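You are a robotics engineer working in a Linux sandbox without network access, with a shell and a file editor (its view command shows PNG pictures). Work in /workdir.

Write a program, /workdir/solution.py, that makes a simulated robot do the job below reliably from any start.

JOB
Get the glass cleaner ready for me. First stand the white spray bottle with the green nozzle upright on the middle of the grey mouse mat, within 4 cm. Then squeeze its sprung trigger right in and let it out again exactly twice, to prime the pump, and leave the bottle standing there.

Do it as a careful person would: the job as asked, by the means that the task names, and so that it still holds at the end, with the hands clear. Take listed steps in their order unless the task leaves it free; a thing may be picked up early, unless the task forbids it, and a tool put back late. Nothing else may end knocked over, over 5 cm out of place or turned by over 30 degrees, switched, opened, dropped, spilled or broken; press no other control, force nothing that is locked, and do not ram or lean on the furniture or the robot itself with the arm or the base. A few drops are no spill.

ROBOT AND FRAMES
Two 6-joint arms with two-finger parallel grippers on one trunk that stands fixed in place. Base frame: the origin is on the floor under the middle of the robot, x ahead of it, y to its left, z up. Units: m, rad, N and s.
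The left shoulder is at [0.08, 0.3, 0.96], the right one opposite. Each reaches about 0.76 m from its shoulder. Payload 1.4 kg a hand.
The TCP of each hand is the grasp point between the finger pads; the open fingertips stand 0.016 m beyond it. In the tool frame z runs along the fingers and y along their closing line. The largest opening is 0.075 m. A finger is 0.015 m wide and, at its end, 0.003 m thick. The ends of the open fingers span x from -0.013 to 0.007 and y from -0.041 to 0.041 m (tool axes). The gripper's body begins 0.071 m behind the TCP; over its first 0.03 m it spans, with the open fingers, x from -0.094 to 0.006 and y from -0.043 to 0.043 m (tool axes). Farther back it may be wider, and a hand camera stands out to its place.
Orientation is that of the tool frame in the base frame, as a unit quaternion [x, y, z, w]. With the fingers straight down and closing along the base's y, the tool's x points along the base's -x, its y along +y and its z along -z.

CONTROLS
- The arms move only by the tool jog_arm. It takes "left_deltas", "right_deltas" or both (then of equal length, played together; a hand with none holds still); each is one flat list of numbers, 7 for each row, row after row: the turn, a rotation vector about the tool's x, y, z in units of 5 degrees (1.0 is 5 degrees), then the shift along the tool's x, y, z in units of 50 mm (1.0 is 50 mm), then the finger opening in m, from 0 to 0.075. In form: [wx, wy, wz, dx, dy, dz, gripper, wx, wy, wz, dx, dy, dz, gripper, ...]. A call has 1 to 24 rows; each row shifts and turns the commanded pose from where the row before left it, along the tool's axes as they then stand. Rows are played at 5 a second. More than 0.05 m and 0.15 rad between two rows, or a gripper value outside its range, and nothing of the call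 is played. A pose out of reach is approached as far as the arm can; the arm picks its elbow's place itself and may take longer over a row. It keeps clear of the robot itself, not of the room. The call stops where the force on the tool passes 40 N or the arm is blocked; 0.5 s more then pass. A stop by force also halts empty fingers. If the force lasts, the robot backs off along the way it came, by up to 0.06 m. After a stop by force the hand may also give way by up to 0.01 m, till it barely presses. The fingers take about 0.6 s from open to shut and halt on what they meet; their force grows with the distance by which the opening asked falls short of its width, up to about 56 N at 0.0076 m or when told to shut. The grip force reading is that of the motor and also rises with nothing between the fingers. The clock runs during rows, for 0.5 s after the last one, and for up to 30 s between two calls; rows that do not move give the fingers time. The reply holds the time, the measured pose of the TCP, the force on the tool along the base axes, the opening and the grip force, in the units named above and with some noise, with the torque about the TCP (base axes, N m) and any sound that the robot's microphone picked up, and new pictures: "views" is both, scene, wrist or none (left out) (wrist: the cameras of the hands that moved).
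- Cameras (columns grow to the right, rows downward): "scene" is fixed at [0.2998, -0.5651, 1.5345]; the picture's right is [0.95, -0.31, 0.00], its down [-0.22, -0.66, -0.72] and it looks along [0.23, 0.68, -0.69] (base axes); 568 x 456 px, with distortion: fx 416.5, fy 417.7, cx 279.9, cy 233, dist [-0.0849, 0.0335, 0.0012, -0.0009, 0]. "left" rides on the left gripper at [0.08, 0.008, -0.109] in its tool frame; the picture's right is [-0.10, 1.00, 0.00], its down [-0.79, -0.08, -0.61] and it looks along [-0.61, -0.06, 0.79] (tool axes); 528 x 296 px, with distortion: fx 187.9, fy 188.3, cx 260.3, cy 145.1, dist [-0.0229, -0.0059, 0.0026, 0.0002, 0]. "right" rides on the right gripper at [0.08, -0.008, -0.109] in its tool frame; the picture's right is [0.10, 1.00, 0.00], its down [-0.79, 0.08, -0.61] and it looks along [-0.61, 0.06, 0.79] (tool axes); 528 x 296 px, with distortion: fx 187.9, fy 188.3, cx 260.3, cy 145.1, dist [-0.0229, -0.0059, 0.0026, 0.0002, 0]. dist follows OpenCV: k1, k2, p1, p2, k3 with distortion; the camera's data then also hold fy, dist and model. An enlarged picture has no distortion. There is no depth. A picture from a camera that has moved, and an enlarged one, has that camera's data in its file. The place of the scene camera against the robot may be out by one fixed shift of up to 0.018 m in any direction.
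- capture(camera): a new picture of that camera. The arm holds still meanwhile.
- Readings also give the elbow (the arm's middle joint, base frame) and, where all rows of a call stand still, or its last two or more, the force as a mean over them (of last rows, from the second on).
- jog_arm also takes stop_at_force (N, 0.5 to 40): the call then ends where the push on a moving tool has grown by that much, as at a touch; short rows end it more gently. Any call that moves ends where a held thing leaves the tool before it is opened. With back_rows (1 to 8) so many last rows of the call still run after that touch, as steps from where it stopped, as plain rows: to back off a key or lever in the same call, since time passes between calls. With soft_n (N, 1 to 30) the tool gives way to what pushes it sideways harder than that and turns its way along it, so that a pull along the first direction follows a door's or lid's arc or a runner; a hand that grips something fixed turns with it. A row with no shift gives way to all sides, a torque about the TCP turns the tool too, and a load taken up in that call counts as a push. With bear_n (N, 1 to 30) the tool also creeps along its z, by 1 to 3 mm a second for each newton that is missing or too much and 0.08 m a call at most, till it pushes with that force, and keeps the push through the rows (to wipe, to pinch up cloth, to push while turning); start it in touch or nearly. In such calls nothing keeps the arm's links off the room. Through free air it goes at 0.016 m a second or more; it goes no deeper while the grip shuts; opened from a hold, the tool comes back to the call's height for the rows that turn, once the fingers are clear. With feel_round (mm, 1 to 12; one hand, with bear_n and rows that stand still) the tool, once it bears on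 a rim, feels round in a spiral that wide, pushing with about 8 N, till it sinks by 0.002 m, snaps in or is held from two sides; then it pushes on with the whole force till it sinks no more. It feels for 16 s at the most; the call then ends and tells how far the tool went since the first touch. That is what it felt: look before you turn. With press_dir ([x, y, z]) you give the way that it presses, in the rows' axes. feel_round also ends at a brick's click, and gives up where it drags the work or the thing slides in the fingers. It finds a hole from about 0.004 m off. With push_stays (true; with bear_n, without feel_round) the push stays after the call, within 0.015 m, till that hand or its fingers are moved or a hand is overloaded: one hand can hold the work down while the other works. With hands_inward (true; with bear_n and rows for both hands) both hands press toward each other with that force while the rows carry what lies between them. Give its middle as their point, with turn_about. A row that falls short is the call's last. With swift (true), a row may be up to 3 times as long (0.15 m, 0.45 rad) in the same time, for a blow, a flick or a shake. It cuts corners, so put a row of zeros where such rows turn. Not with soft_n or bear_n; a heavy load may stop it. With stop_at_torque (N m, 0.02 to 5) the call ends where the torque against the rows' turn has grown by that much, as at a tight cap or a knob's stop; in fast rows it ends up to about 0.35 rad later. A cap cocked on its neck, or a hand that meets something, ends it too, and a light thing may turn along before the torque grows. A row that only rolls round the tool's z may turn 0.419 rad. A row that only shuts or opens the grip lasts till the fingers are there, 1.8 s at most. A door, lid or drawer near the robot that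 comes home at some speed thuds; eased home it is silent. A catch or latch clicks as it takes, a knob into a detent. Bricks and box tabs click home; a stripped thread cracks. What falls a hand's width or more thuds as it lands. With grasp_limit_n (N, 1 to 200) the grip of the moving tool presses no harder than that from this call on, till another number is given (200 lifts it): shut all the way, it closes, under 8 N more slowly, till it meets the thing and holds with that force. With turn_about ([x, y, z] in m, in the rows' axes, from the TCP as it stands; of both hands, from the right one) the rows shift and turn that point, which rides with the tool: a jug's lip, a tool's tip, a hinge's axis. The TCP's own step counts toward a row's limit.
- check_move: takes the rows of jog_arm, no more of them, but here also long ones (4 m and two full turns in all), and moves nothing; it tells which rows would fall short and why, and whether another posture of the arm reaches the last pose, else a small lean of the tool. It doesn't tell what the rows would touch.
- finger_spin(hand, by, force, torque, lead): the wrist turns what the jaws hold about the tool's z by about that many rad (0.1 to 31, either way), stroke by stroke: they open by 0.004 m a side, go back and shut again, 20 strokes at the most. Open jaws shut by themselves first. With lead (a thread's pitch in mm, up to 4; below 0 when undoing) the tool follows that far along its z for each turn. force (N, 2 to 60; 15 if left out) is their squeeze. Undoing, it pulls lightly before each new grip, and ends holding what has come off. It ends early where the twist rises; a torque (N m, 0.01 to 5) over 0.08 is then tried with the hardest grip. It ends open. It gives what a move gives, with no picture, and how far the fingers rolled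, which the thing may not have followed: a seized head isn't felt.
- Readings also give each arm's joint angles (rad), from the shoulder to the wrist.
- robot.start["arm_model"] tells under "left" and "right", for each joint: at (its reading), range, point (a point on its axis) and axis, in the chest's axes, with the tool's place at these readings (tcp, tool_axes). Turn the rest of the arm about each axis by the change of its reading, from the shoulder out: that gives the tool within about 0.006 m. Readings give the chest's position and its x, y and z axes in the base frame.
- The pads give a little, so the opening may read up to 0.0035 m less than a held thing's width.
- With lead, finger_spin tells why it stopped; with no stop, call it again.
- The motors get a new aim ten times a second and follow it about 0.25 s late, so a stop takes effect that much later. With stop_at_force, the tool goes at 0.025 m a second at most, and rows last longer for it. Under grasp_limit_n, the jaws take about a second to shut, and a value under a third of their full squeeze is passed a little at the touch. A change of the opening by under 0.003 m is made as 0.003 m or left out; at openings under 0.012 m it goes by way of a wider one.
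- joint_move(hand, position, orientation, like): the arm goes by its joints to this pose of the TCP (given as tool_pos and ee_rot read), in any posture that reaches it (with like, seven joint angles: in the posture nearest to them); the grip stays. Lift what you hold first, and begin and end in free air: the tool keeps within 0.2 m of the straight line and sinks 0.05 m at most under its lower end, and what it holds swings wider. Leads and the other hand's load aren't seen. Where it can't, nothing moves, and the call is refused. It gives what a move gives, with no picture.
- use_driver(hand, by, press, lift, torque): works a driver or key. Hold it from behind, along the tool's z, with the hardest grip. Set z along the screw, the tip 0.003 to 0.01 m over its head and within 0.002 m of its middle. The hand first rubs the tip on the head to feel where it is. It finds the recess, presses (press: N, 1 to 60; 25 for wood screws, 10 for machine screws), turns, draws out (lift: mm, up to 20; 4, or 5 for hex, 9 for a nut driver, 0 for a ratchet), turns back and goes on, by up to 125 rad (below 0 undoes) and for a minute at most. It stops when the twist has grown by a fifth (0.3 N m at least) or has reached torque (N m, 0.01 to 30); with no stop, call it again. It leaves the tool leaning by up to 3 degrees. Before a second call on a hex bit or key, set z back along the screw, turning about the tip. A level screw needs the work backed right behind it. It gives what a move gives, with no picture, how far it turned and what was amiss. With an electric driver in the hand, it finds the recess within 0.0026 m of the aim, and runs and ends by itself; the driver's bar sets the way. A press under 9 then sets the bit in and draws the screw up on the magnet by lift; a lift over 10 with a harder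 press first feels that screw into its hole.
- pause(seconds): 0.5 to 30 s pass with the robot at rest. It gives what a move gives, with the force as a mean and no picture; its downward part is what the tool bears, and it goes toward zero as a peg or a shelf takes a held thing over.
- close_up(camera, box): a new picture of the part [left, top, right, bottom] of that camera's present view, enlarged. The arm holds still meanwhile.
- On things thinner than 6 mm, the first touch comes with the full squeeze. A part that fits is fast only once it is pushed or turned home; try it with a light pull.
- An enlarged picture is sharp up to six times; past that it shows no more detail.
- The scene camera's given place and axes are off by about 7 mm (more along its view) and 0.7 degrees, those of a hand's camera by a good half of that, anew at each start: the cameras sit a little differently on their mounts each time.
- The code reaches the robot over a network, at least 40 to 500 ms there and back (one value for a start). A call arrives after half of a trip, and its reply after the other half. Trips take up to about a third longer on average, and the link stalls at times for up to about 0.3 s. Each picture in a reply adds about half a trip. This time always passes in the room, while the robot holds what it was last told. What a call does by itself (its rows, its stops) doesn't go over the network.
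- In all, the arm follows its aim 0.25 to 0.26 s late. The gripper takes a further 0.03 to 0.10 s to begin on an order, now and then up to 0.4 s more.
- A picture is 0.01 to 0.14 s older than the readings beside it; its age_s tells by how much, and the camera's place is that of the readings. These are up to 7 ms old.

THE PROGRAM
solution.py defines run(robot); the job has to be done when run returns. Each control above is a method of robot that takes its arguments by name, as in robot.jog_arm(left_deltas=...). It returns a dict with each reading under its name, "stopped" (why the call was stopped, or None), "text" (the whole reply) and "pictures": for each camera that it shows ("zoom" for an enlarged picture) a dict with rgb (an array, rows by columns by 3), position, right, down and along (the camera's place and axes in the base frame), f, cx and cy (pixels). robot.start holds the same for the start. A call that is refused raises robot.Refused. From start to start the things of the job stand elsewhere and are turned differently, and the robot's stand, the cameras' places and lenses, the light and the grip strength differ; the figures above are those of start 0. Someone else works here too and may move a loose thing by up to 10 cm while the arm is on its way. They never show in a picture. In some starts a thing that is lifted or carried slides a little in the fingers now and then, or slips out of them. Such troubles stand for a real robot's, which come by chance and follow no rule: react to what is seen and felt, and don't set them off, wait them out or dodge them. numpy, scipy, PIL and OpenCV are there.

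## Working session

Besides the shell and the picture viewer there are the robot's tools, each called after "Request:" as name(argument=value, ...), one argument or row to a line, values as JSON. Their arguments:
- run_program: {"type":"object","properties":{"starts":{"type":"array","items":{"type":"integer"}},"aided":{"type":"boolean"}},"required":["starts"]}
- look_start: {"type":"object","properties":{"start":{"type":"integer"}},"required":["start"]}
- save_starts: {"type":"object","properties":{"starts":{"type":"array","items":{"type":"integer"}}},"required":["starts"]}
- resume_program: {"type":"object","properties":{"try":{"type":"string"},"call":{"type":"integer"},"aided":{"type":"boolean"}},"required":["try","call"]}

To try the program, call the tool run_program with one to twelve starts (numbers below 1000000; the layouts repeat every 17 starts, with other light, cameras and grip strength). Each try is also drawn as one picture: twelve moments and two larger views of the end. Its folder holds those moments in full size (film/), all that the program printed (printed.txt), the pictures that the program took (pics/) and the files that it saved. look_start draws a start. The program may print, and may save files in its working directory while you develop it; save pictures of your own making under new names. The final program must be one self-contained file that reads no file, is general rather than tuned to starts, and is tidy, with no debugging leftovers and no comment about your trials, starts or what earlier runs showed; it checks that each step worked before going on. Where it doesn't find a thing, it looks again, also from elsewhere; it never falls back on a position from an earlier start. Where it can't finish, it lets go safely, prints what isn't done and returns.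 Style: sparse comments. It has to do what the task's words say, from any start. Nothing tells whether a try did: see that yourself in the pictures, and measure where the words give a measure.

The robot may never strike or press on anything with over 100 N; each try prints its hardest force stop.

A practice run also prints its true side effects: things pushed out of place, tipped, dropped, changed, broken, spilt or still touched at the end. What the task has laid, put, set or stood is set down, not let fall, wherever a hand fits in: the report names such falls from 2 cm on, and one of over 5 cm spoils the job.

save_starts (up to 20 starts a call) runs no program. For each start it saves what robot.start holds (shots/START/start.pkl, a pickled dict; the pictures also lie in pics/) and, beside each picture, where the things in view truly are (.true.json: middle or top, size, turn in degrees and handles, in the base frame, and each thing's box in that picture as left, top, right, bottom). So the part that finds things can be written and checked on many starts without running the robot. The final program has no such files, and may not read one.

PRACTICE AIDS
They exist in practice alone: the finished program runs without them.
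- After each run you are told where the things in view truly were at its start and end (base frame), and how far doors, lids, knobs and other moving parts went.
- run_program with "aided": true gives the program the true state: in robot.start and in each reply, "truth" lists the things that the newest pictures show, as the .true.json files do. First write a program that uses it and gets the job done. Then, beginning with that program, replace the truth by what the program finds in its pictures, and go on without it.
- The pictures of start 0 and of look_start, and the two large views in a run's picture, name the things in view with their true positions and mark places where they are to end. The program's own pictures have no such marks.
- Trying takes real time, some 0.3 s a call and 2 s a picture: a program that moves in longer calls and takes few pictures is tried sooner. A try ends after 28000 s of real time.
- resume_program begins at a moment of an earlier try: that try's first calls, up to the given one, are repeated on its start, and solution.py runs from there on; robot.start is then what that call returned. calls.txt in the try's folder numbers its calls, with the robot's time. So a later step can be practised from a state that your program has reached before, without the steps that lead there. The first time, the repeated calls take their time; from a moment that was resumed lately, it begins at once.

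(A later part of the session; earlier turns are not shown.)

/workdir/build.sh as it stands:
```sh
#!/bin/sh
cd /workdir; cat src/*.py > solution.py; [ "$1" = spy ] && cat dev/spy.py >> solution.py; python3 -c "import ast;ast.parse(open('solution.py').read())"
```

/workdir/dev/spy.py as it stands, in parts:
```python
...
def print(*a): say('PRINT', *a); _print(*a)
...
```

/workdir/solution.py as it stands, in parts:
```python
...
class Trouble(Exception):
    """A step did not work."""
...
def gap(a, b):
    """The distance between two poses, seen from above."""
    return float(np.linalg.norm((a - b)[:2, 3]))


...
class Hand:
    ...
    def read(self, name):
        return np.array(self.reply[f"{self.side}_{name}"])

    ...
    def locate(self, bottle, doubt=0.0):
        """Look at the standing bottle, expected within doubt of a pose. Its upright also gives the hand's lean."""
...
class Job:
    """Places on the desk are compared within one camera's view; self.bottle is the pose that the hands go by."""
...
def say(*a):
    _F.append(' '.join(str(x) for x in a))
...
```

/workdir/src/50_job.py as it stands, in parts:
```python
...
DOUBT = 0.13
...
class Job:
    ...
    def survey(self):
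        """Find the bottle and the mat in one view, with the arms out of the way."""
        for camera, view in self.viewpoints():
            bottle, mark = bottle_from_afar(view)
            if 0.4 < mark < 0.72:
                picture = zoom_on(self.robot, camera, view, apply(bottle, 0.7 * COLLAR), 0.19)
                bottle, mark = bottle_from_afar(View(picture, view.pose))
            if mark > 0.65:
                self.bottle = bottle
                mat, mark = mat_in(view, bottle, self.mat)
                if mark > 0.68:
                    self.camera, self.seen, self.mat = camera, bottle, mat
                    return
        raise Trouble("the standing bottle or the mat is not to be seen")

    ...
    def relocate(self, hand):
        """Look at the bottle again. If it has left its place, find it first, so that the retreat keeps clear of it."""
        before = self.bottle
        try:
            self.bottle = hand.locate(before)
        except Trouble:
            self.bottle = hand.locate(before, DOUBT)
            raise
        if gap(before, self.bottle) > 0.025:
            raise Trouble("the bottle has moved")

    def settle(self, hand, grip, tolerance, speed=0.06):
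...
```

```bash
cd /workdir && python3 - <<'EOF'
p='src/50_job.py'; s=open(p).read()
old='''        before = self.bottle
        try:
            self.bottle = hand.locate(before)
        except Trouble:
            self.bottle = hand.locate(before, DOUBT)
            raise
        if gap(before, self.bottle) > 0.025:
            raise Trouble("the bottle has moved")
'''
new='''        before, lost = self.bottle, None
        try:
            self.bottle = hand.locate(before)
        except Trouble as trouble:
            self.bottle, lost = hand.locate(before, DOUBT), trouble
        if gap(before, self.bottle) > 0.025:
            hand.misses.clear()
            raise Trouble("the bottle has moved")
        if lost:
            raise lost
'''
assert old in s; s=s.replace(old,new)
old='''            if mark > 0.65:
                self.bottle = bottle
'''
new='''            if mark > 0.75 or mark > 0.65 and (self.bottle is None or gap(bottle, self.bottle) < 0.2):
                self.bottle = bottle
'''
assert old in s; s=s.replace(old,new)
s=s.replace("if 0.4 < mark < 0.72:","if 0.4 < mark < 0.75:")
open(p,'w').write(s)
EOF
./build.sh && sed -n '/^class Job/,$p' solution.py | sed -n '10,45p;78,125p'; awk 'length>125' solution.py | wc -l
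```

```text
        self.lifted = self.placed = False
        self.squeezes = 0

    def scene(self):
        return View(self.robot.capture(camera="scene")["pictures"]["scene"])

    def viewpoints(self):
        for yaw in PARKING:
            for hand in self.hands:
                hand.park(self.bottle, yaw)
            yield "scene", self.scene()
        for hand in self.hands:
            for yaw in SWEEP:
                yield hand.side, hand.look_round(self.bottle, yaw)
            hand.park(self.bottle, PARKING[0])

    def survey(self):
        """Find the bottle and the mat in one view, with the arms out of the way."""
        for camera, view in self.viewpoints():
            bottle, mark = bottle_from_afar(view)
            if 0.4 < mark < 0.75:
                picture = zoom_on(self.robot, camera, view, apply(bottle, 0.7 * COLLAR), 0.19)
                bottle, mark = bottle_from_afar(View(picture, view.pose))
            if mark > 0.75 or mark > 0.65 and (self.bottle is None or gap(bottle, self.bottle) < 0.2):
                self.bottle = bottle
                mat, mark = mat_in(view, bottle, self.mat)
                if mark > 0.68:
                    self.camera, self.seen, self.mat = camera, bottle, mat
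                    return
        raise Trouble("the standing bottle or the mat is not to be seen")

    def way_left(self):
        """The shift from the bottle to the mat's middle, seen anew as far as the arm does not hide them."""
        if self.camera == "scene":
            view = self.scene()
            bottle, mark = bottle_from_afar(view)
        return np.abs(miss[:3, 3] * [0.75, 1, 0.75]).max() < tolerance and np.linalg.norm(rotvec(miss[:3, :3])) < 6 * DEG

    def relocate(self, hand):
        """Look at the bottle again. If it has left its place, find it first, so that the retreat keeps clear of it."""
        before, lost = self.bottle, None
        try:
            self.bottle = hand.locate(before)
        except Trouble as trouble:
            self.bottle, lost = hand.locate(before, DOUBT), trouble
        if gap(before, self.bottle) > 0.025:
            hand.misses.clear()
            raise Trouble("the bottle has moved")
        if lost:
            raise lost

    def settle(self, hand, grip, tolerance, speed=0.06):
        """Advance by sight till the hand has this pose against the bottle."""
        for slack in (1, 1, 1.5, 2):
            hand.advance(self.bottle @ grip, speed)
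            self.relocate(hand)
            if self.in_place(hand, grip, slack * tolerance):
                return
        raise Trouble("the hand does not get into place")

    def reach(self, hand, grip, opening):
        """Bring the fingers round the bottle in stages."""
        for other in self.hands:
            if other is not hand:
                other.park(self.bottle, PARKING[0])
        hand.calibrate()
        hand.opening = opening
        goal = self.bottle @ grip
        hand.misses.append(heading(goal[:, 2]))
        standoff = min(STANDOFFS, key=lambda d: max(hand.strain(drawn_back(goal, d)), 0.9))
        hand.travel(drawn_back(goal, standoff), self.bottle)
        hand.calibrate()
        self.bottle = hand.locate(self.bottle, DOUBT)
        if max(hand.strain(drawn_back(self.bottle @ grip, d)) for d in (0, 0.1)) > 1.08:
            raise Trouble("the bottle is out of this hand's reach")
        self.busy = hand
        self.settle(hand, drawn_back(grip, 0.1), 0.012, 0.1)
        self.settle(hand, drawn_back(grip, 0.045), 0.004)
        self.settle(hand, grip, 0.0035)
        hand.misses.pop()

    def stand_up(self, hand):
        """Take the weight off the arm, and bring the bottle upright over its base as far as the wrist allows."""
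        self.lifted = False
0
```

Request:
run_program(
  starts=[2001,2002,2003,2004,2005,2006,2007,2008,2009,2010,2011,2012],
  aided=false,
)

```text
start 2001: the program ran to its end; ended at 134 s after 54 calls; force stops 0; side effects: none; picture: runs/034_start2001/film.png
truly, at the start (base frame, m): spray bottle middle [0.694, -0.085, 0.935], turned 153.0 degrees; mouse mat middle [0.519, 0.141, 0.802], turned 97.0 degrees; spray bottle trigger middle [0.727, -0.102, 1.025], turned to -0.0 degrees (shut 0.0, open 20.0); dial middle [0.78, 0.34, 0.848], turned to 0.0 degrees (shut 0.0, open 355.0); timer middle [0.78, 0.34, 0.817], turned -100.0 degrees; mobile phone middle [0.75, 0.108, 0.805], turned -115.0 degrees; yellow order book cover middle [0.651, 0.101, 0.63], turned to -0.0 degrees (shut 0.0, open 185.0); yellow order book middle [0.647, 0.1, 0.625], turned -6.0 degrees
truly, at the end (base frame, m): spray bottle middle [0.519, 0.134, 0.938], turned 128.0 degrees; mouse mat middle [0.519, 0.141, 0.802], turned 97.0 degrees; spray bottle trigger middle [0.542, 0.105, 1.029], turned to -0.0 degrees (shut 0.0, open 20.0); keyboard middle [0.65, 0.665, 0.813], turned -88.0 degrees
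truly, parts that move: spray bottle trigger turns from 0 (shut) to 20 (open) degrees: -0 at the start, -0 to 20 on the way, -0 at the end; dial turns from 0 (shut) to 355 (open) degrees: 0 at the start, 0 to 0 on the way, 0 at the end; yellow order book cover turns from 0 (shut) to 185 (open) degrees: -0 at the start, -0 to -0 on the way, -0 at the end; red hardback notebook cover turns from 0 (shut) to 185 (open) degrees: -0 at the start, -0 to -0 on the way, -0 at the end; lilac notebook cover turns from 0 (shut) to 180 (open) degrees: 0 at the start, 0 to 0 on the way, 0 at the end; white notebook cover turns from 0 (shut) to 180 (open) degrees: 0 at the start, 0 to 0 on the way, 0 at the end; red diary cover turns from 0 (shut) to 185 (open) degrees: -0 at the start, -0 to -0 on the way, -0 at the end; pink exercise book cover turns from 0 (shut) to 185 (open) degrees: -0 at the start, -0 to -0 on the way, -0 at the end
Done: the bottle stands on the middle of the mat and its pump is primed.

start 2002: the program ran to its end; ended at 147 s after 55 calls; force stops 0; side effects: none; picture: runs/034_start2002/film.png
truly, at the start (base frame, m): spray bottle middle [0.685, -0.082, 0.935], turned -170.0 degrees; mouse mat middle [0.491, 0.216, 0.802], turned 44.0 degrees; spray bottle trigger middle [0.722, -0.075, 1.025], turned to -0.0 degrees (shut 0.0, open 20.0); dial middle [0.78, 0.34, 0.848], turned to 0.0 degrees (shut 0.0, open 355.0); timer middle [0.78, 0.34, 0.817], turned -100.0 degrees; mobile phone middle [0.75, 0.108, 0.805], turned -115.0 degrees; yellow order book cover middle [0.651, 0.101, 0.63], turned to -0.0 degrees (shut 0.0, open 185.0); yellow order book middle [0.647, 0.1, 0.625], turned -6.0 degrees
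truly, at the end (base frame, m): spray bottle middle [0.488, 0.209, 0.938], turned 148.0 degrees; mouse mat middle [0.491, 0.216, 0.802], turned 44.0 degrees; spray bottle trigger middle [0.52, 0.19, 1.029], turned to -0.0 degrees (shut 0.0, open 20.0); keyboard middle [0.65, 0.665, 0.813], turned -88.0 degrees
truly, parts that move: spray bottle trigger turns from 0 (shut) to 20 (open) degrees: -0 at the start, -0 to 20 on the way, -0 at the end; dial turns from 0 (shut) to 355 (open) degrees: 0 at the start, 0 to 0 on the way, 0 at the end; yellow order book cover turns from 0 (shut) to 185 (open) degrees: -0 at the start, -0 to -0 on the way, -0 at the end; lilac notebook cover turns from 0 (shut) to 180 (open) degrees: 0 at the start, 0 to 0 on the way, 0 at the end; white notebook cover turns from 0 (shut) to 180 (open) degrees: 0 at the start, 0 to 0 on the way, 0 at the end; red hardback notebook cover turns from 0 (shut) to 185 (open) degrees: -0 at the start, -0 to -0 on the way, -0 at the end; tablet cover turns from 0 (shut) to 180 (open) degrees: -0 at the start, -0 to -0 on the way, -0 at the end; computer power button slides from 0 (shut) to 2 (open) mm: -0 at the start, -0 to -0 on the way, -0 at the end
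Done: the bottle stands on the middle of the mat and its pump is primed.

start 2003: the program ran to its end; ended at 108 s after 48 calls; force stops 0; side effects: none; picture: runs/034_start2003/film.png
truly, at the start (base frame, m): spray bottle middle [0.752, -0.033, 0.935], turned -131.0 degrees; mouse mat middle [0.519, 0.232, 0.802], turned 79.0 degrees; spray bottle trigger middle [0.776, -0.005, 1.025], turned to -0.0 degrees (shut 0.0, open 20.0); mobile phone middle [0.75, 0.158, 0.805], turned -115.0 degrees; yellow order book cover middle [0.651, 0.151, 0.63], turned to -0.0 degrees (shut 0.0, open 185.0); dial middle [0.78, 0.39, 0.848], turned to 0.0 degrees (shut 0.0, open 355.0); yellow order book middle [0.647, 0.15, 0.625], turned -6.0 degrees; timer middle [0.78, 0.39, 0.817], turned -100.0 degrees
truly, at the end (base frame, m): spray bottle middle [0.521, 0.222, 0.938], turned -109.0 degrees; mouse mat middle [0.519, 0.232, 0.802], turned 79.0 degrees; spray bottle trigger middle [0.532, 0.256, 1.029], turned to -0.0 degrees (shut 0.0, open 20.0)
truly, parts that move: spray bottle trigger turns from 0 (shut) to 20 (open) degrees: -0 at the start, -0 to 20 on the way, -0 at the end; yellow order book cover turns from 0 (shut) to 185 (open) degrees: -0 at the start, -0 to -0 on the way, -0 at the end; dial turns from 0 (shut) to 355 (open) degrees: 0 at the start, 0 to 0 on the way, 0 at the end; red hardback notebook cover turns from 0 (shut) to 185 (open) degrees: -0 at the start, -0 to -0 on the way, -0 at the end; lilac notebook cover turns from 0 (shut) to 180 (open) degrees: 0 at the start, 0 to 0 on the way, 0 at the end; maroon notebook cover turns from 0 (shut) to 180 (open) degrees: 0 at the start, 0 to 0 on the way, 0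 at the end; white notebook cover turns from 0 (shut) to 180 (open) degrees: 0 at the start, 0 to 0 on the way, 0 at the end; tablet cover turns from 0 (shut) to 180 (open) degrees: -0 at the start, -0 to -0 on the way, -0 at the end
Done: the bottle stands on the middle of the mat and its pump is primed.

start 2004: the program ran to its end; ended at 151 s after 63 calls; force stops 0; side effects: none; picture: runs/034_start2004/film.png
truly, at the start (base frame, m): spray bottle middle [0.742, -0.036, 0.935], turned -105.0 degrees; mouse mat middle [0.547, 0.118, 0.802], turned -98.0 degrees; spray bottle trigger middle [0.751, 0.0, 1.025], turned to -0.0 degrees (shut 0.0, open 20.0); yellow order book cover middle [0.701, 0.151, 0.63], turned to -0.0 degrees (shut 0.0, open 185.0); yellow order book middle [0.697, 0.15, 0.625], turned -6.0 degrees; mobile phone middle [0.8, 0.158, 0.805], turned -115.0 degrees; dial middle [0.83, 0.39, 0.848], turned to 0.0 degrees (shut 0.0, open 355.0); timer middle [0.83, 0.39, 0.817], turned -100.0 degrees
truly, at the end (base frame, m): spray bottle middle [0.537, 0.114, 0.938], turned -110.0 degrees; mouse mat middle [0.547, 0.118, 0.802], turned -98.0 degrees; spray bottle trigger middle [0.55, 0.149, 1.029], turned to -0.0 degrees (shut 0.0, open 20.0)
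truly, parts that move: spray bottle trigger turns from 0 (shut) to 20 (open) degrees: -0 at the start, -0 to 20 on the way, -0 at the end; yellow order book cover turns from 0 (shut) to 185 (open) degrees: -0 at the start, -0 to -0 on the way, -0 at the end; dial turns from 0 (shut) to 355 (open) degrees: 0 at the start, 0 to 0 on the way, 0 at the end; red hardback notebook cover turns from 0 (shut) to 185 (open) degrees: -0 at the start, -0 to -0 on the way, -0 at the end; lilac notebook cover turns from 0 (shut) to 180 (open) degrees: 0 at the start, 0 to 0 on the way, 0 at the end; white notebook cover turns from 0 (shut) to 180 (open) degrees: 0 at the start, 0 to 0 on the way, 0 at the end; black hardback notebook cover turns from 0 (shut) to 185 (open) degrees: -0 at the start, -0 to -0 on the way, -0 at the end; red diary cover turns from 0 (shut) to 185 (open) degrees: -0 at the start, -0 to -0 on the way, -0 at the end
Done: the bottle stands on the middle of the mat and its pump is primed.

start 2005: the program ran to its end; ended at 129 s after 51 calls; force stops 0; side effects: none; picture: runs/034_start2005/film.png
truly, at the start (base frame, m): spray bottle middle [0.691, -0.103, 0.935], turned 164.0 degrees; mouse mat middle [0.498, 0.167, 0.802], turned -120.0 degrees; spray bottle trigger middle [0.727, -0.113, 1.025], turned to -0.0 degrees (shut 0.0, open 20.0); dial middle [0.78, 0.34, 0.848], turned to 0.0 degrees (shut 0.0, open 355.0); timer middle [0.78, 0.34, 0.817], turned -100.0 degrees; mobile phone middle [0.75, 0.108, 0.805], turned -115.0 degrees; yellow order book cover middle [0.651, 0.101, 0.63], turned to -0.0 degrees (shut 0.0, open 185.0); yellow order book middle [0.647, 0.1, 0.625], turned -6.0 degrees
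truly, at the end (base frame, m): spray bottle middle [0.496, 0.163, 0.938], turned 148.0 degrees; mouse mat middle [0.498, 0.167, 0.802], turned -120.0 degrees; spray bottle trigger middle [0.527, 0.143, 1.029], turned to -0.0 degrees (shut 0.0, open 20.0); keyboard middle [0.65, 0.665, 0.813], turned -88.0 degrees
truly, parts that move: spray bottle trigger turns from 0 (shut) to 20 (open) degrees: -0 at the start, -0 to 20 on the way, -0 at the end; dial turns from 0 (shut) to 355 (open) degrees: 0 at the start, 0 to 0 on the way, 0 at the end; yellow order book cover turns from 0 (shut) to 185 (open) degrees: -0 at the start, -0 to -0 on the way, -0 at the end; red hardback notebook cover turns from 0 (shut) to 185 (open) degrees: -0 at the start, -0 to -0 on the way, -0 at the end; maroon notebook cover turns from 0 (shut) to 180 (open) degrees: 0 at the start, 0 to 0 on the way, 0 at the end; lilac notebook cover turns from 0 (shut) to 180 (open) degrees: 0 at the start, 0 to 0 on the way, 0 at the end; white notebook cover turns from 0 (shut) to 180 (open) degrees: 0 at the start, 0 to 0 on the way, 0 at the end; tablet cover turns from 0 (shut) to 180 (open) degrees: -0 at the start, -0 to -0 on the way, -0 at the end
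Done: the bottle stands on the middle of the mat and its pump is primed.

start 2006: the program ran to its end; ended at 113 s after 50 calls; force stops 0; side effects: none; picture: runs/034_start2006/film.png
truly, at the start (base frame, m): spray bottle middle [0.736, 0.059, 0.935], turned 117.0 degrees; mouse mat middle [0.511, 0.288, 0.802], turned -109.0 degrees; spray bottle trigger middle [0.753, 0.026, 1.025], turned to -0.0 degrees (shut 0.0, open 20.0); yellow order book cover middle [0.651, 0.251, 0.63], turned to -0.0 degrees (shut 0.0, open 185.0); mobile phone middle [0.75, 0.258, 0.805], turned -115.0 degrees; yellow order book middle [0.647, 0.25, 0.625], turned -6.0 degrees; dial middle [0.78, 0.49, 0.848], turned to 0.0 degrees (shut 0.0, open 355.0); timer middle [0.78, 0.49, 0.817], turned -100.0 degrees
truly, at the end (base frame, m): spray bottle middle [0.506, 0.284, 0.938], turned 135.0 degrees; mouse mat middle [0.511, 0.288, 0.802], turned -108.0 degrees; spray bottle trigger middle [0.532, 0.258, 1.029], turned to -0.0 degrees (shut 0.0, open 20.0)
truly, parts that move: spray bottle trigger turns from 0 (shut) to 20 (open) degrees: -0 at the start, -0 to 20 on the way, -0 at the end; yellow order book cover turns from 0 (shut) to 185 (open) degrees: -0 at the start, -0 to -0 on the way, -0 at the end; dial turns from 0 (shut) to 355 (open) degrees: 0 at the start, 0 to 0 on the way, 0 at the end; tablet cover turns from 0 (shut) to 180 (open) degrees: -0 at the start, -0 to -0 on the way, -0 at the end; red hardback notebook cover turns from 0 (shut) to 185 (open) degrees: -0 at the start, -0 to -0 on the way, -0 at the end; lilac notebook cover turns from 0 (shut) to 180 (open) degrees: 0 at the start, 0 to 0 on the way, 0 at the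 end; white notebook cover turns from 0 (shut) to 180 (open) degrees: 0 at the start, 0 to 0 on the way, 0 at the end; maroon notebook cover turns from 0 (shut) to 180 (open) degrees: 0 at the start, 0 to 0 on the way, 0 at the end
Done: the bottle stands on the middle of the mat and its pump is primed.

start 2007: the program ran to its end; ended at 123 s after 55 calls; force stops 0; side effects: none; picture: runs/034_start2007/film.png
truly, at the start (base frame, m): spray bottle middle [0.654, -0.092, 0.935], turned 174.0 degrees; mouse mat middle [0.502, 0.199, 0.802], turned 88.0 degrees; spray bottle trigger middle [0.691, -0.096, 1.025], turned to -0.0 degrees (shut 0.0, open 20.0); dial middle [0.78, 0.34, 0.848], turned to 0.0 degrees (shut 0.0, open 355.0); timer middle [0.78, 0.34, 0.817], turned -100.0 degrees; mobile phone middle [0.75, 0.108, 0.805], turned -115.0 degrees; yellow order book cover middle [0.651, 0.101, 0.63], turned to -0.0 degrees (shut 0.0, open 185.0); yellow order book middle [0.647, 0.1, 0.625], turned -6.0 degrees
truly, at the end (base frame, m): spray bottle middle [0.498, 0.192, 0.938], turned 147.0 degrees; mouse mat middle [0.502, 0.199, 0.802], turned 88.0 degrees; spray bottle trigger middle [0.529, 0.172, 1.029], turned to -0.0 degrees (shut 0.0, open 20.0)
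truly, parts that move: spray bottle trigger turns from 0 (shut) to 20 (open) degrees: -0 at the start, -0 to 20 on the way, -0 at the end; dial turns from 0 (shut) to 355 (open) degrees: 0 at the start, 0 to 0 on the way, 0 at the end; yellow order book cover turns from 0 (shut) to 185 (open) degrees: -0 at the start, -0 to -0 on the way, -0 at the end; top drawer slides from 0 (shut) to 300 (open) mm: 0 at the start, 0 to 0 on the way, 0 at the end; red hardback notebook cover turns from 0 (shut) to 185 (open) degrees: -0 at the start, -0 to -0 on the way, -0 at the end; maroon notebook cover turns from 0 (shut) to 180 (open) degrees: 0 at the start, 0 to 0 on the way, 0 at the end; lilac notebook cover turns from 0 (shut) to 180 (open) degrees: 0 at the start, 0 to 0 on the way, 0 at the end; white notebook cover turns from 0 (shut) to 180 (open) degrees: 0 at the start, 0 to 0 on the way, 0 at the end
Done: the bottle stands on the middle of the mat and its pump is primed.

start 2008: the program ran to its end; ended at 130 s after 48 calls; force stops 0; side effects: none; picture: runs/034_start2008/film.png
truly, at the start (base frame, m): spray bottle middle [0.71, -0.129, 0.935], turned 180.0 degrees; mouse mat middle [0.521, 0.106, 0.802], turned -97.0 degrees; spray bottle trigger middle [0.746, -0.129, 1.025], turned to -0.0 degrees (shut 0.0, open 20.0); dial middle [0.78, 0.34, 0.848], turned to 0.0 degrees (shut 0.0, open 355.0); timer middle [0.78, 0.34, 0.817], turned -100.0 degrees; mobile phone middle [0.75, 0.108, 0.805], turned -115.0 degrees; yellow order book cover middle [0.651, 0.101, 0.63], turned to -0.0 degrees (shut 0.0, open 185.0); yellow order book middle [0.647, 0.1, 0.625], turned -6.0 degrees
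truly, at the end (base frame, m): spray bottle middle [0.516, 0.097, 0.938], turned 143.0 degrees; mouse mat middle [0.521, 0.106, 0.802], turned -97.0 degrees; spray bottle trigger middle [0.545, 0.075, 1.029], turned to -0.0 degrees (shut 0.0, open 20.0); keyboard middle [0.65, 0.665, 0.813], turned -88.0 degrees
truly, parts that move: spray bottle trigger turns from 0 (shut) to 20 (open) degrees: -0 at the start, -0 to 20 on the way, -0 at the end; dial turns from 0 (shut) to 355 (open) degrees: 0 at the start, 0 to 0 on the way, 0 at the end; yellow order book cover turns from 0 (shut) to 185 (open) degrees: -0 at the start, -0 to -0 on the way, -0 at the end; red hardback notebook cover turns from 0 (shut) to 185 (open) degrees: -0 at the start, -0 to -0 on the way, -0 at the end; maroon notebook cover turns from 0 (shut) to 180 (open) degrees: 0 at the start, 0 to 0 on the way, 0 at the end; white notebook cover turns from 0 (shut) to 180 (open) degrees: 0 at the start, 0 to 0 on the way, 0 at the end; lilac notebook cover turns from 0 (shut) to 180 (open) degrees: 0 at the start, 0 to 0 on the way, 0 at the end; tablet cover turns from 0 (shut) to 180 (open) degrees: -0 at the start, -0 to -0 on the way, -0 at the end
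Done: the bottle stands on the middle of the mat and its pump is primed.

start 2009: the program ran to its end; ended at 709 s after 361 calls; force stops 0; side effects: glass spray tipped; glass spray on the floor; glass spray was dropped, not set down; picture: runs/034_start2009/film.png
truly, at the start (base frame, m): spray bottle middle [0.692, -0.116, 0.935], turned -150.0 degrees; mouse mat middle [0.498, 0.096, 0.802], turned 105.0 degrees; spray bottle trigger middle [0.724, -0.097, 1.025], turned to -0.0 degrees (shut 0.0, open 20.0); dial middle [0.78, 0.34, 0.848], turned to 0.0 degrees (shut 0.0, open 355.0); timer middle [0.78, 0.34, 0.817], turned -100.0 degrees; mobile phone middle [0.75, 0.108, 0.805], turned -115.0 degrees; yellow order book cover middle [0.651, 0.101, 0.63], turned to -0.0 degrees (shut 0.0, open 185.0); yellow order book middle [0.647, 0.1, 0.625], turned -6.0 degrees
truly, at the end (base frame, m): spray bottle middle [0.311, -0.626, 0.028], turned -92.0 degrees; mouse mat middle [0.498, 0.096, 0.802], turned 105.0 degrees
truly, parts that move: spray bottle trigger turns from 0 (shut) to 20 (open) degrees: -0 at the start, -0 to -0 on the way, -0 at the end; dial turns from 0 (shut) to 355 (open) degrees: 0 at the start, 0 to 0 on the way, 0 at the end; yellow order book cover turns from 0 (shut) to 185 (open) degrees: -0 at the start, -0 to -0 on the way, -0 at the end; red hardback notebook cover turns from 0 (shut) to 185 (open) degrees: -0 at the start, -0 to -0 on the way, 0 at the end; maroon notebook cover turns from 0 (shut) to 180 (open) degrees: 0 at the start, 0 to 0 on the way, 0 at the end; white notebook cover turns from 0 (shut) to 180 (open) degrees: 0 at the start, 0 to 0.1 on the way, 0.1 at the end;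 lilac notebook cover turns from 0 (shut) to 180 (open) degrees: 0 at the start, 0 to 0 on the way, 0 at the end; tablet cover turns from 0 (shut) to 180 (open) degrees: -0 at the start, -0 to -0 on the way, -0 at the end
Starting again: the right arm did not get through: stopped in row 7 (right hand): the held thing left the tool; the commanded pose is now the measured one
Starting again: the standing bottle or the mat is not to be seen
Starting again: the standing bottle or the mat is not to be seen
Starting again: the standing bottle or the mat is not to be seen
Starting again: the standing bottle or the mat is not to be seen
Starting again: the standing bottle or the mat is not to be seen
Starting again: the standing bottle or the mat is not to be seen
Starting again: the standing bottle or the mat is not to be seen
Starting again: the standing bottle or the mat is not to be seen
Starting again: the standing bottle or the mat is not to be seen
Starting again: the standing bottle or the mat is not to be seen
Starting again: the standing bottle or the mat is not to be seen
Starting again: the standing bottle or the mat is not to be seen
Starting again: the standing bottle or the mat is not to be seen
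Not done: the bottle was not seen standing on the middle of the mat.
Not done: the trigger was squeezed 0 of 2 times.

start 2010: the program ran to its end; ended at 139 s after 50 calls; force stops 0; side effects: none; picture: runs/034_start2010/film.png
truly, at the start (base frame, m): spray bottle middle [0.627, -0.145, 0.935], turned 104.0 degrees; mouse mat middle [0.541, 0.181, 0.802], turned 24.0 degrees; spray bottle trigger middle [0.635, -0.181, 1.025], turned to -0.0 degrees (shut 0.0, open 20.0); dial middle [0.83, 0.29, 0.848], turned to 0.0 degrees (shut 0.0, open 355.0); timer middle [0.83, 0.29, 0.817], turned -100.0 degrees; keyboard middle [0.7, 0.615, 0.813], turned -88.0 degrees
truly, at the end (base frame, m): spray bottle middle [0.546, 0.168, 0.938], turned 121.0 degrees; mouse mat middle [0.541, 0.181, 0.802], turned 24.0 degrees; spray bottle trigger middle [0.565, 0.137, 1.029], turned to -0.0 degrees (shut 0.0, open 20.0); computer mouse middle [0.48, 0.95, 0.819], turned -90.0 degrees
truly, parts that move: spray bottle trigger turns from 0 (shut) to 20 (open) degrees: -0 at the start, -0 to 20 on the way, -0 at the end; dial turns from 0 (shut) to 355 (open) degrees: 0 at the start, 0 to 0 on the way, 0 at the end; maroon notebook cover turns from 0 (shut) to 180 (open) degrees: 0 at the start, 0 to 0 on the way, 0 at the end; lilac notebook cover turns from 0 (shut) to 180 (open) degrees: 0 at the start, 0 to 0 on the way, 0 at the end; yellow order book cover turns from 0 (shut) to 185 (open) degrees: -0 at the start, -0 to -0 on the way, -0 at the end; white notebook cover turns from 0 (shut) to 180 (open) degrees: 0 at the start, 0 to 0 on the way, 0 at the end; tablet cover turns from 0 (shut) to 180 (open) degrees: -0 at the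 start, -0 to -0 on the way, -0 at the end; computer power button slides from 0 (shut) to 2 (open) mm: -0 at the start, -0 to -0 on the way, -0 at the end
Done: the bottle stands on the middle of the mat and its pump is primed.

start 2011: the program ran to its end; ended at 110 s after 49 calls; force stops 0; side effects: none; picture: runs/034_start2011/film.png
truly, at the start (base frame, m): spray bottle middle [0.692, -0.049, 0.935], turned 144.0 degrees; mouse mat middle [0.491, 0.174, 0.802], turned -107.0 degrees; spray bottle trigger middle [0.722, -0.071, 1.025], turned to -0.0 degrees (shut 0.0, open 20.0); mobile phone middle [0.75, 0.158, 0.805], turned -115.0 degrees; yellow order book cover middle [0.651, 0.151, 0.63], turned to -0.0 degrees (shut 0.0, open 185.0); yellow order book middle [0.647, 0.15, 0.625], turned -6.0 degrees; dial middle [0.78, 0.39, 0.848], turned to 0.0 degrees (shut 0.0, open 355.0); timer middle [0.78, 0.39, 0.817], turned -100.0 degrees
truly, at the end (base frame, m): spray bottle middle [0.485, 0.162, 0.938], turned 131.0 degrees; mouse mat middle [0.491, 0.174, 0.802], turned -107.0 degrees; spray bottle trigger middle [0.509, 0.134, 1.029], turned to -0.0 degrees (shut 0.0, open 20.0); keyboard middle [0.65, 0.715, 0.813], turned -88.0 degrees
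truly, parts that move: spray bottle trigger turns from 0 (shut) to 20 (open) degrees: -0 at the start, -0 to 20 on the way, -0 at the end; yellow order book cover turns from 0 (shut) to 185 (open) degrees: -0 at the start, -0 to -0 on the way, -0 at the end; dial turns from 0 (shut) to 355 (open) degrees: 0 at the start, 0 to 0 on the way, 0 at the end; red hardback notebook cover turns from 0 (shut) to 185 (open) degrees: -0 at the start, -0 to -0 on the way, -0 at the end; maroon notebook cover turns from 0 (shut) to 180 (open) degrees: 0 at the start, 0 to 0 on the way, 0 at the end; lilac notebook cover turns from 0 (shut) to 180 (open) degrees: 0 at the start, 0 to 0 on the way, 0 at the end; white notebook cover turns from 0 (shut) to 180 (open) degrees: 0 at the start, 0 to 0 on the way, 0 at the end; red diary cover turns from 0 (shut) to 185 (open) degrees: -0 at the start, -0 to -0 on the way, -0 at the end
Done: the bottle stands on the middle of the mat and its pump is primed.

start 2012: the program ran to its end; ended at 130 s after 48 calls; force stops 0; side effects: none; picture: runs/034_start2012/film.png
truly, at the start (base frame, m): spray bottle middle [0.752, -0.185, 0.935], turned -86.0 degrees; mouse mat middle [0.444, -0.043, 0.802], turned 92.0 degrees; spray bottle trigger middle [0.75, -0.148, 1.025], turned to -0.0 degrees (shut 0.0, open 20.0); dial middle [0.73, 0.24, 0.848], turned to 0.0 degrees (shut 0.0, open 355.0); timer middle [0.73, 0.24, 0.817], turned -100.0 degrees; keyboard middle [0.6, 0.565, 0.813], turned -88.0 degrees; mobile phone middle [0.7, 0.008, 0.805], turned -115.0 degrees; top drawer middle [0.701, -0.406, 0.595], slid to 0.0 (shut 0.0, open 0.3); yellow order book cover middle [0.601, 0.001, 0.63], turned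 to -0.0 degrees (shut 0.0, open 185.0); computer power button middle [0.815, 0.152, 0.918], slid to -0.0 (shut 0.0, open 0.002); red hardback notebook middle [0.84, -0.328, 0.864], turned 0.0 degrees; yellow order book middle [0.597, 0.0, 0.625], turned -6.0 degrees; lilac notebook middle [0.841, -0.349, 0.85], turned -1.0 degrees; plastic folder middle [0.842, -0.303, 0.851], turned 0.0 degrees; maroon notebook middle [0.844, -0.311, 0.849], turned 0.0 degrees; red hardback notebook cover middle [0.843, -0.334, 0.865], turned to -0.0 degrees (shut 0.0, open 185.0)
truly, at the end (base frame, m): spray bottle middle [0.441, -0.047, 0.938], turned -85.0 degrees; mouse mat middle [0.444, -0.043, 0.802], turned 92.0 degrees; spray bottle trigger middle [0.438, -0.01, 1.029], turned to -0.0 degrees (shut 0.0, open 20.0); keyboard middle [0.6, 0.565, 0.813], turned -88.0 degrees
truly, parts that move: spray bottle trigger turns from 0 (shut) to 20 (open) degrees: -0 at the start, -0 to 20 on the way, -0 at the end; dial turns from 0 (shut) to 355 (open) degrees: 0 at the start, 0 to 0 on the way, 0 at the end; top drawer slides from 0 (shut) to 300 (open) mm: 0 at the start, 0 to 0 on the way, 0 at the end; yellow order book cover turns from 0 (shut) to 185 (open) degrees: -0 at the start, -0 to -0 on the way, -0 at the end; computer power button slides from 0 (shut) to 2 (open) mm: -0 at the start, -0 to -0 on the way, -0 at the end; red hardback notebook cover turns from 0 (shut) to 185 (open) degrees: -0 at the start, -0 to -0 on the way, -0 at the end; maroon notebook cover turns from 0 (shut) to 180 (open) degrees: 0 at the start, 0 to 0 on the way, 0 at the end; lilac notebook cover turns from 0 (shut) to 180 (open) degrees: 0 at the start, 0 to 0 on the way, 0 at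 the end
Done: the bottle stands on the middle of the mat and its pump is primed.
```

View /workdir/runs/034_start2009/film.png

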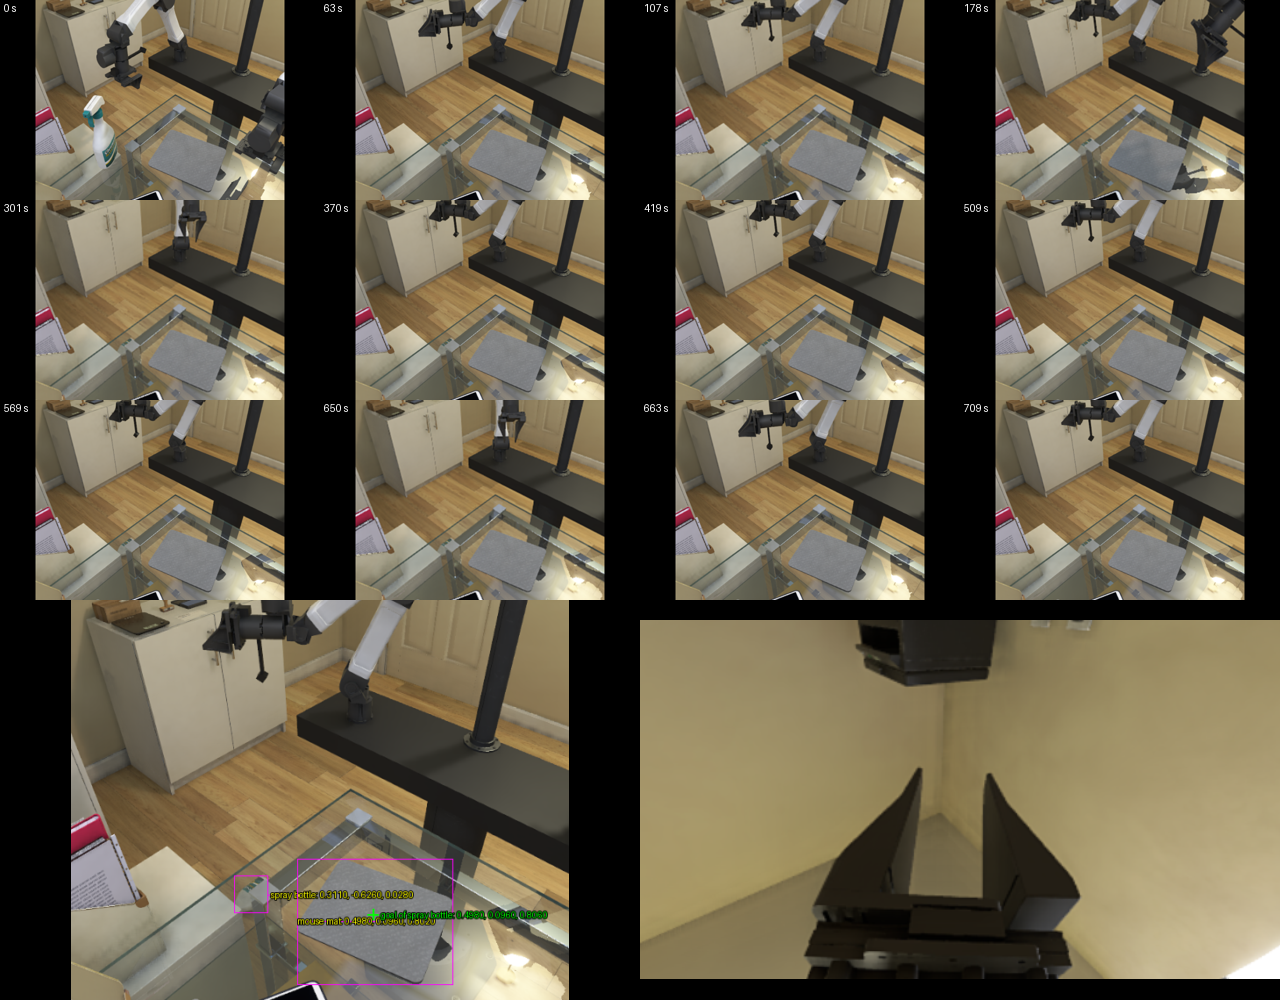

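```bash
cd /workdir && cp solution.py dev/final_v2.py; head -30 runs/034_start2009/calls.txt | tr '\n' ';'; ls runs/034_start2009/pics | grep png | head -20; ls runs/034_start2009/film; grep -l "left the tool" runs/*/printed.txt runs/*/spy.txt 2>/dev/null
```

```text
1 5.1 s jog_arm;2 10.2 s jog_arm;3 10.4 s capture;4 12.2 s close_up;5 18.1 s jog_arm;6 21.6 s jog_arm;7 21.8 s close_up;8 25.8 s jog_arm;9 26.0 s close_up;10 29.3 s jog_arm;11 29.6 s close_up;12 32.2 s jog_arm;13 32.5 s close_up;14 33.0 s capture;15 36.3 s jog_arm;16 36.5 s close_up;17 39.9 s jog_arm;18 42.0 s jog_arm;19 43.9 s jog_arm;20 48.2 s jog_arm;21 53.8 s jog_arm;22 57.7 s jog_arm;23 57.9 s capture;24 60.1 s jog_arm;25 62.3 s jog_arm;26 62.5 s capture;27 65.5 s jog_arm;28 68.2 s jog_arm;29 68.4 s capture;30 68.8 s close_up;000_left.png
000_right.png
000_scene.png
005_scene.png
006_zoom.png
010_zoom.png
013_zoom.png
015_zoom.png
018_zoom.png
019_scene.png
021_zoom.png
031_scene.png
034_scene.png
038_scene.png
039_zoom.png
042_left.png
044_left.png
046_left.png
052_right.png
053_zoom.png
00_0s.png
01_63s.png
02_107s.png
03_178s.png
04_301s.png
05_370s.png
06_419s.png
07_509s.png
08_569s.png
09_650s.png
10_663s.png
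11_709s.png
runs/018_start14/printed.txt
runs/034_start2009/printed.txt
runs/018_start14/spy.txt
```

```bash
cd /workdir && grep -n -B8 -A8 "left the tool" runs/018_start14/spy.txt | cut -c1-220 | head -40; python3 - <<'EOF'
from PIL import Image
d='/workdir/runs/034_start2009/pics/'
ims=[Image.open(d+n).convert('RGB') for n in ('018_zoom.png','021_zoom.png','019_scene.png')]
ims=[i.resize((int(i.width*420/i.height),420)) for i in ims]
o=Image.new('RGB',(sum(i.width for i in ims),420)); x=0
for i in ims: o.paste(i,(x,0)); x+=i.width
o.save('/workdir/dev/f2009.png')
EOF
./build.sh spy && cat >> solution.py <<'EOF'

_lg = Job.let_go
def _stop(self):
    if self.busy is not None:
        for cam in ('scene', self.busy.side): self.robot.capture(camera=cam)
        say('LAST', self.busy.reply['text'])
        _lg(self)
        for cam in ('scene', 'right'): self.robot.capture(camera=cam)
        raise SystemError('end')
Job.let_go = _stop
EOF
```

```text
31-  afar 0.89 [748.9 -33.4 804.1] 49
32-  mat 1.16 [515.4 233.9 803.2] 79
33-plan right grip -15 turn 10 from [748.9 -33.4 804.1] 49
34-#17 t45 r n2 p [ 741.6  -34.4 1002.1] F [-9.1 -2.6  0.7] w31.9/0 f60   
35-#18   true [751. -32. 935.] yaw 42.0 tilt 1 trig -0.0 mat [519. 232.]
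36-  track 0.66 hand [  3.8  -0.3 185.8] yaw -11.9 pitch -2.4 roll -0.3
37-  held foot [745.3 -28.5 816.4] tilt [-0.2 -1.1] off [0. 0. 0.]
38-#19 t48 r n6 p [ 742.9  -33.3 1004.7] F [-5.1 -2.4 -3.7] w31.9/0 f60   
39:#20 t51 r n24 p [ 691.2    7.7 1192.4] F [2.  0.2 1.1] w0.0/0 f46  stopped in row 7 (right hand): the held thing left the tool; the commanded pose is now the measured one 
40:PRINT Starting again: the right arm was stopped: stopped in row 7 (right hand): the held thing left the tool; the commanded pose is now the measured one
41-#21 t56 r n17 p [ 691.     7.6 1192.8] F [-2.5 -0.5 -0.1] w56.0/56 f0   
42-#22 t59 r n10 p [ 607.   -56.2 1189.6] F [5.8 3.  1. ] w56.0/56 f0   
43-#23 t64 r n24 p [ 384.  -577.  1073.6] F [ 3.5 -2.6 -1. ] w56.0/56 f0   
44-#24 t67 r n9 p [ 276.9 -612.3 1044.6] F [ 2.9 -1.6  0.1] w56.0/56 f0   
45-#25   true [744. -29. 935.] yaw 36.0 tilt 0 trig -0.0 mat [519. 232.]
46-  afar 0.52 [751.8 -42.6 802.9] 60
47-#26 t72 l n6 p [ 371.8  519.4 1040.6] F [ 1.7  2.2 -0.9] w75.0/75 f0   
48-#27 t74 r n7 p [ 369.9 -520.6 1036.1] F [-1.5  2.6 -3.6] w56.0/56 f0   
--
92-  afar 0.63 [745.7 -36.7 804.7] 49
93-  mat 1.16 [515.4 233.9 803.2] 79
94-plan right grip -15 turn 10 from [745.7 -36.7 804.7] 49
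95-#53 t139 r n2 p [ 737.5  -32.2 1005.9] F [-2.9 -1.   1.3] w32.1/0 f60   
96-#54   true [743. -28. 935.] yaw 29.0 tilt 0 trig -0.0 mat [519. 232.]
97-  track 0.64 hand [  1.5  -0.3 188.9] yaw -11.1 pitch -3.1 roll -0.2
98-  held foot [741.2 -29.3 817.1] tilt [-0.7 -0.6] off [0. 0. 0.]
99-#55 t143 r n6 p [ 737.8  -31.6 1007.9] F [-10.3  -4.   -1. ] w32.1/0 f60   
100:#56 t145 r n24 p [ 714.8  -30.3 1198.8] F [-8.2 -3.1 -1.4] w0.0/0 f46  stopped in row 6 (right hand): the held thing left the tool; the commanded pose is now the measured one 
101:PRINT Starting again: the right arm was stopped: stopped in row 6 (right hand): the held thing left the tool; the commanded pose is now the measured one
102-#57 t150 r n17 p [ 715.3  -31.6 1200.6] F [-4.4 -1.3 -1.2] w56.4/56 f0   
103-#58 t152 r n10 p [ 618.1  -69.3 1196.5] F [ 6.5  2.4 -0.7] w56.4/56 f0   
104-#59 t155 l n5 p [ 278.2  613.6 1037.5] F [-1.5  3.2 -0.1] w75.0/75 f0   
105-#60 t160 r n24 p [ 377.7 -579.5 1070.6] F [ 3.6 -0.8  0. ] w56.4/56 f0   
106-#61 t163 r n9 p [ 277.9 -612.1 1042.7] F [ 2.6 -2.4 -0.3] w56.4/56 f0   
107-#62   true [744. -27. 935.] yaw 24.0 tilt 0 trig -0.0 mat [519. 232.]
108-  afar 0.90 [738.7 -29.5 801.4] 24
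109-  mat 1.16 [515.4 233.9 803.2] 79
--
133-  afar 0.89 [739.9 -28.2 802.6] 24
134-  mat 1.16 [515.4 233.9 803.2] 79
```

Request:
run_program(
  starts=[2009],
  aided=true,
)

```text
start 2009: the program ran to its end; ended at 76 s after 34 calls; force stops 0; side effects: none; picture: runs/035_start2009/film.png
truly, at the start (base frame, m): spray bottle middle [0.692, -0.116, 0.935], turned -150.0 degrees; mouse mat middle [0.498, 0.096, 0.802], turned 105.0 degrees; spray bottle trigger middle [0.724, -0.097, 1.025], turned to -0.0 degrees (shut 0.0, open 20.0); dial middle [0.78, 0.34, 0.848], turned to 0.0 degrees (shut 0.0, open 355.0); timer middle [0.78, 0.34, 0.817], turned -100.0 degrees; mobile phone middle [0.75, 0.108, 0.805], turned -115.0 degrees; yellow order book cover middle [0.651, 0.101, 0.63], turned to -0.0 degrees (shut 0.0, open 185.0); yellow order book middle [0.647, 0.1, 0.625], turned -6.0 degrees
truly, at the end (base frame, m): spray bottle middle [0.493, 0.095, 0.938], turned -92.0 degrees; mouse mat middle [0.498, 0.096, 0.802], turned 105.0 degrees; spray bottle trigger middle [0.494, 0.131, 1.029], turned to -0.0 degrees (shut 0.0, open 20.0); mobile phone middle [0.75, 0.108, 0.805], turned -115.0 degrees; yellow order book cover middle [0.651, 0.101, 0.63], turned to -0.0 degrees (shut 0.0, open 185.0); yellow order book middle [0.647, 0.1, 0.625], turned -6.0 degrees
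truly, parts that move: spray bottle trigger turns from 0 (shut) to 20 (open) degrees: -0 at the start, -0 to -0 on the way, -0 at the end; dial turns from 0 (shut) to 355 (open) degrees: 0 at the start, 0 to 0 on the way, 0 at the end; yellow order book cover turns from 0 (shut) to 185 (open) degrees: -0 at the start, -0 to -0 on the way, -0 at the end; red hardback notebook cover turns from 0 (shut) to 185 (open) degrees: -0 at the start, -0 to -0 on the way, -0 at the end; maroon notebook cover turns from 0 (shut) to 180 (open) degrees: 0 at the start, 0 to 0 on the way, 0 at the end; white notebook cover turns from 0 (shut) to 180 (open) degrees: 0 at the start, 0 to 0 on the way, 0 at the end; lilac notebook cover turns from 0 (shut) to 180 (open) degrees: 0 at the start, 0 to 0 on the way, 0 at the end; tablet cover turns from 0 (shut) to 180 (open) degrees: -0 at the start, -0 to -0 on the way, -0 at the end
self.let_go()
    ~~~~~~~~~~~^^
  File "solution.py", line 1129, in _stop
    raise SystemError('end')
SystemError: end
```

View /workdir/dev/f2009.png

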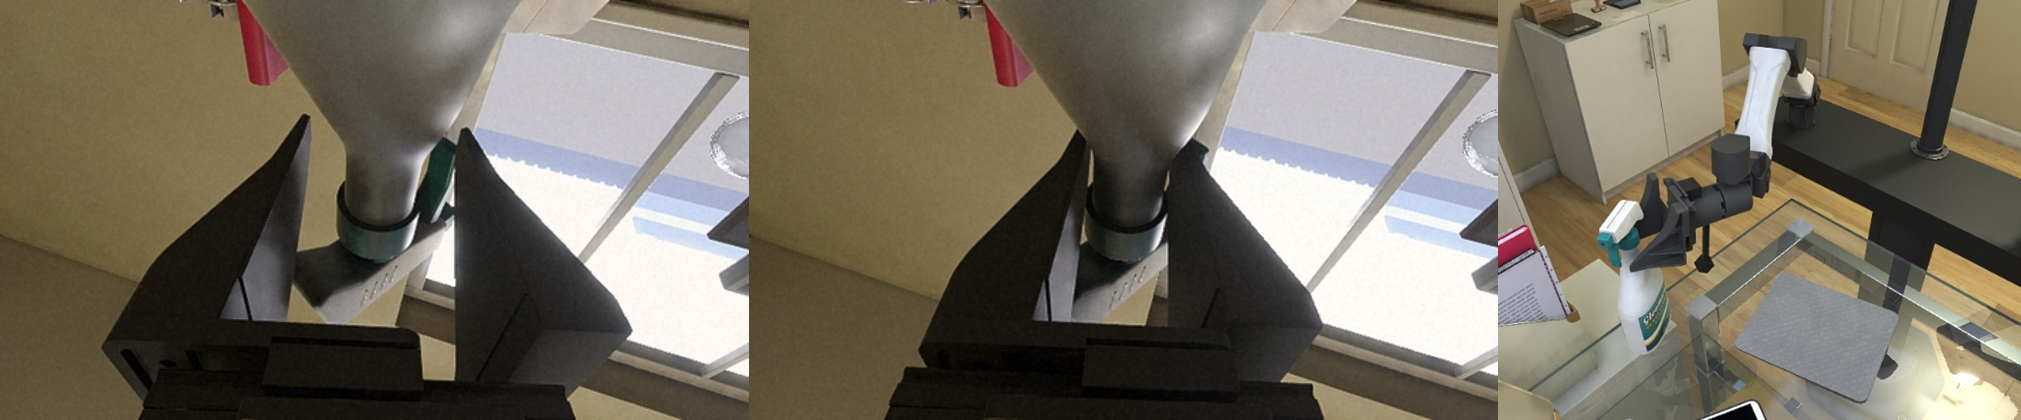

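```bash
cd /workdir && sed -n '/plan/,$p' runs/035_start2009/spy.txt | grep -v "track\|fingers\|mat " | cut -c1-170 | sed -n '1,1p;14,42p'; cat > solution.py <<'EOF'
import numpy as np
def run(robot):
    print(robot.start['text'][:1500])
    for cam in ('scene', 'right'):
        r = robot.capture(camera=cam)
        print([(t['name'], t.get('centre'), t.get('yaw'), t.get('tilt')) for t in r['truth'] if 'bottle' in t['name']])
EOF
```

```text
plan right grip -45 turn 60 from [ 695.  -113.5  803. ] 31
plan right grip -45 turn 60 from [ 693.8 -117.2  802.1] 29
#15 t36 r n2 p [ 690.8 -114.6  984.8] F [-3.8 -1.8  0.7] w30.2/0 f59   
  slid 0.70 hand [  3.6  -0.3 181.9] yaw -40.7 pitch -5.3 roll 1.6
  held foot [ 689.7 -117.4  802.9] tilt [1.5 0.7] off [0. 0. 0.]
#17 t40 r n5 p [ 690.7 -114.9  985.9] F [-5.2 -2.4 -0.3] w30.2/0 f60   
#18 t46 r n24 p [495.   86.9 992.5] F [-0.1 -1.4  1.1] w30.2/0 f59   
  slid 0.73 hand [  3.6  -0.1 181.9] yaw -43.3 pitch -7.6 roll 1.3
  held foot [492.2  85.  810.6] tilt [1.7 1.4] off [ 1.2  1.5 29. ]
#20 t50 r n4 p [491.5  82.4 990.5] F [-0.2  0.   2.2] w30.2/0 f59   
  slid 0.68 hand [  4.2  -0.5 182.8] yaw -42.3 pitch -6.1 roll 0.6
  held foot [493.6  89.8 807.8] tilt [ 0.2 -1.3] off [-1.9  0.   2. ]
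  afar 0.89 [489.5  77.5 803. ] 89
  way [10.7 16.9 -0. ]
#23 t55 r n5 p [492.1  81.7 991.6] F [-0.7 -2.  -2.6] w30.2/0 f59   
#24 t60 r n24 p [502.9 102.2 993.4] F [-0.5 -0.6  1.2] w30.2/0 f59   
  slid 0.71 hand [  3.8  -0.2 181.6] yaw -43.2 pitch -8.1 roll 1.4
  held foot [500.6  97.5 811.8] tilt [1.6 2.3] off [ 0.8  3.  35. ]
#26 t64 r n5 p [498.8  95.1 990.8] F [0.8 0.8 1.7] w30.2/0 f60   
  slid 0.69 hand [  3.8  -0.2 181.6] yaw -43.1 pitch -8.0 roll 1.3
  held foot [500.1  96.5 809.1] tilt [0.4 0.4] off [-0.9 -0.3  2.6]
  afar 0.88 [496.6  90.3 803. ] 89
  way [ 5.8  3.6 -0. ]
LAST clock: 64.0
left_tool_pos: [0.2788, 0.6113, 1.0392]
left_ee_rot: [-0.326, 0.63, 0.328, 0.624]
left_wrist_force: [1.3, 1.2, -0.3]
left_wrist_torque: [0.01, 0.05, -0.03]
left_grip_width: 0.0749
left_finger_force: 0.0
```

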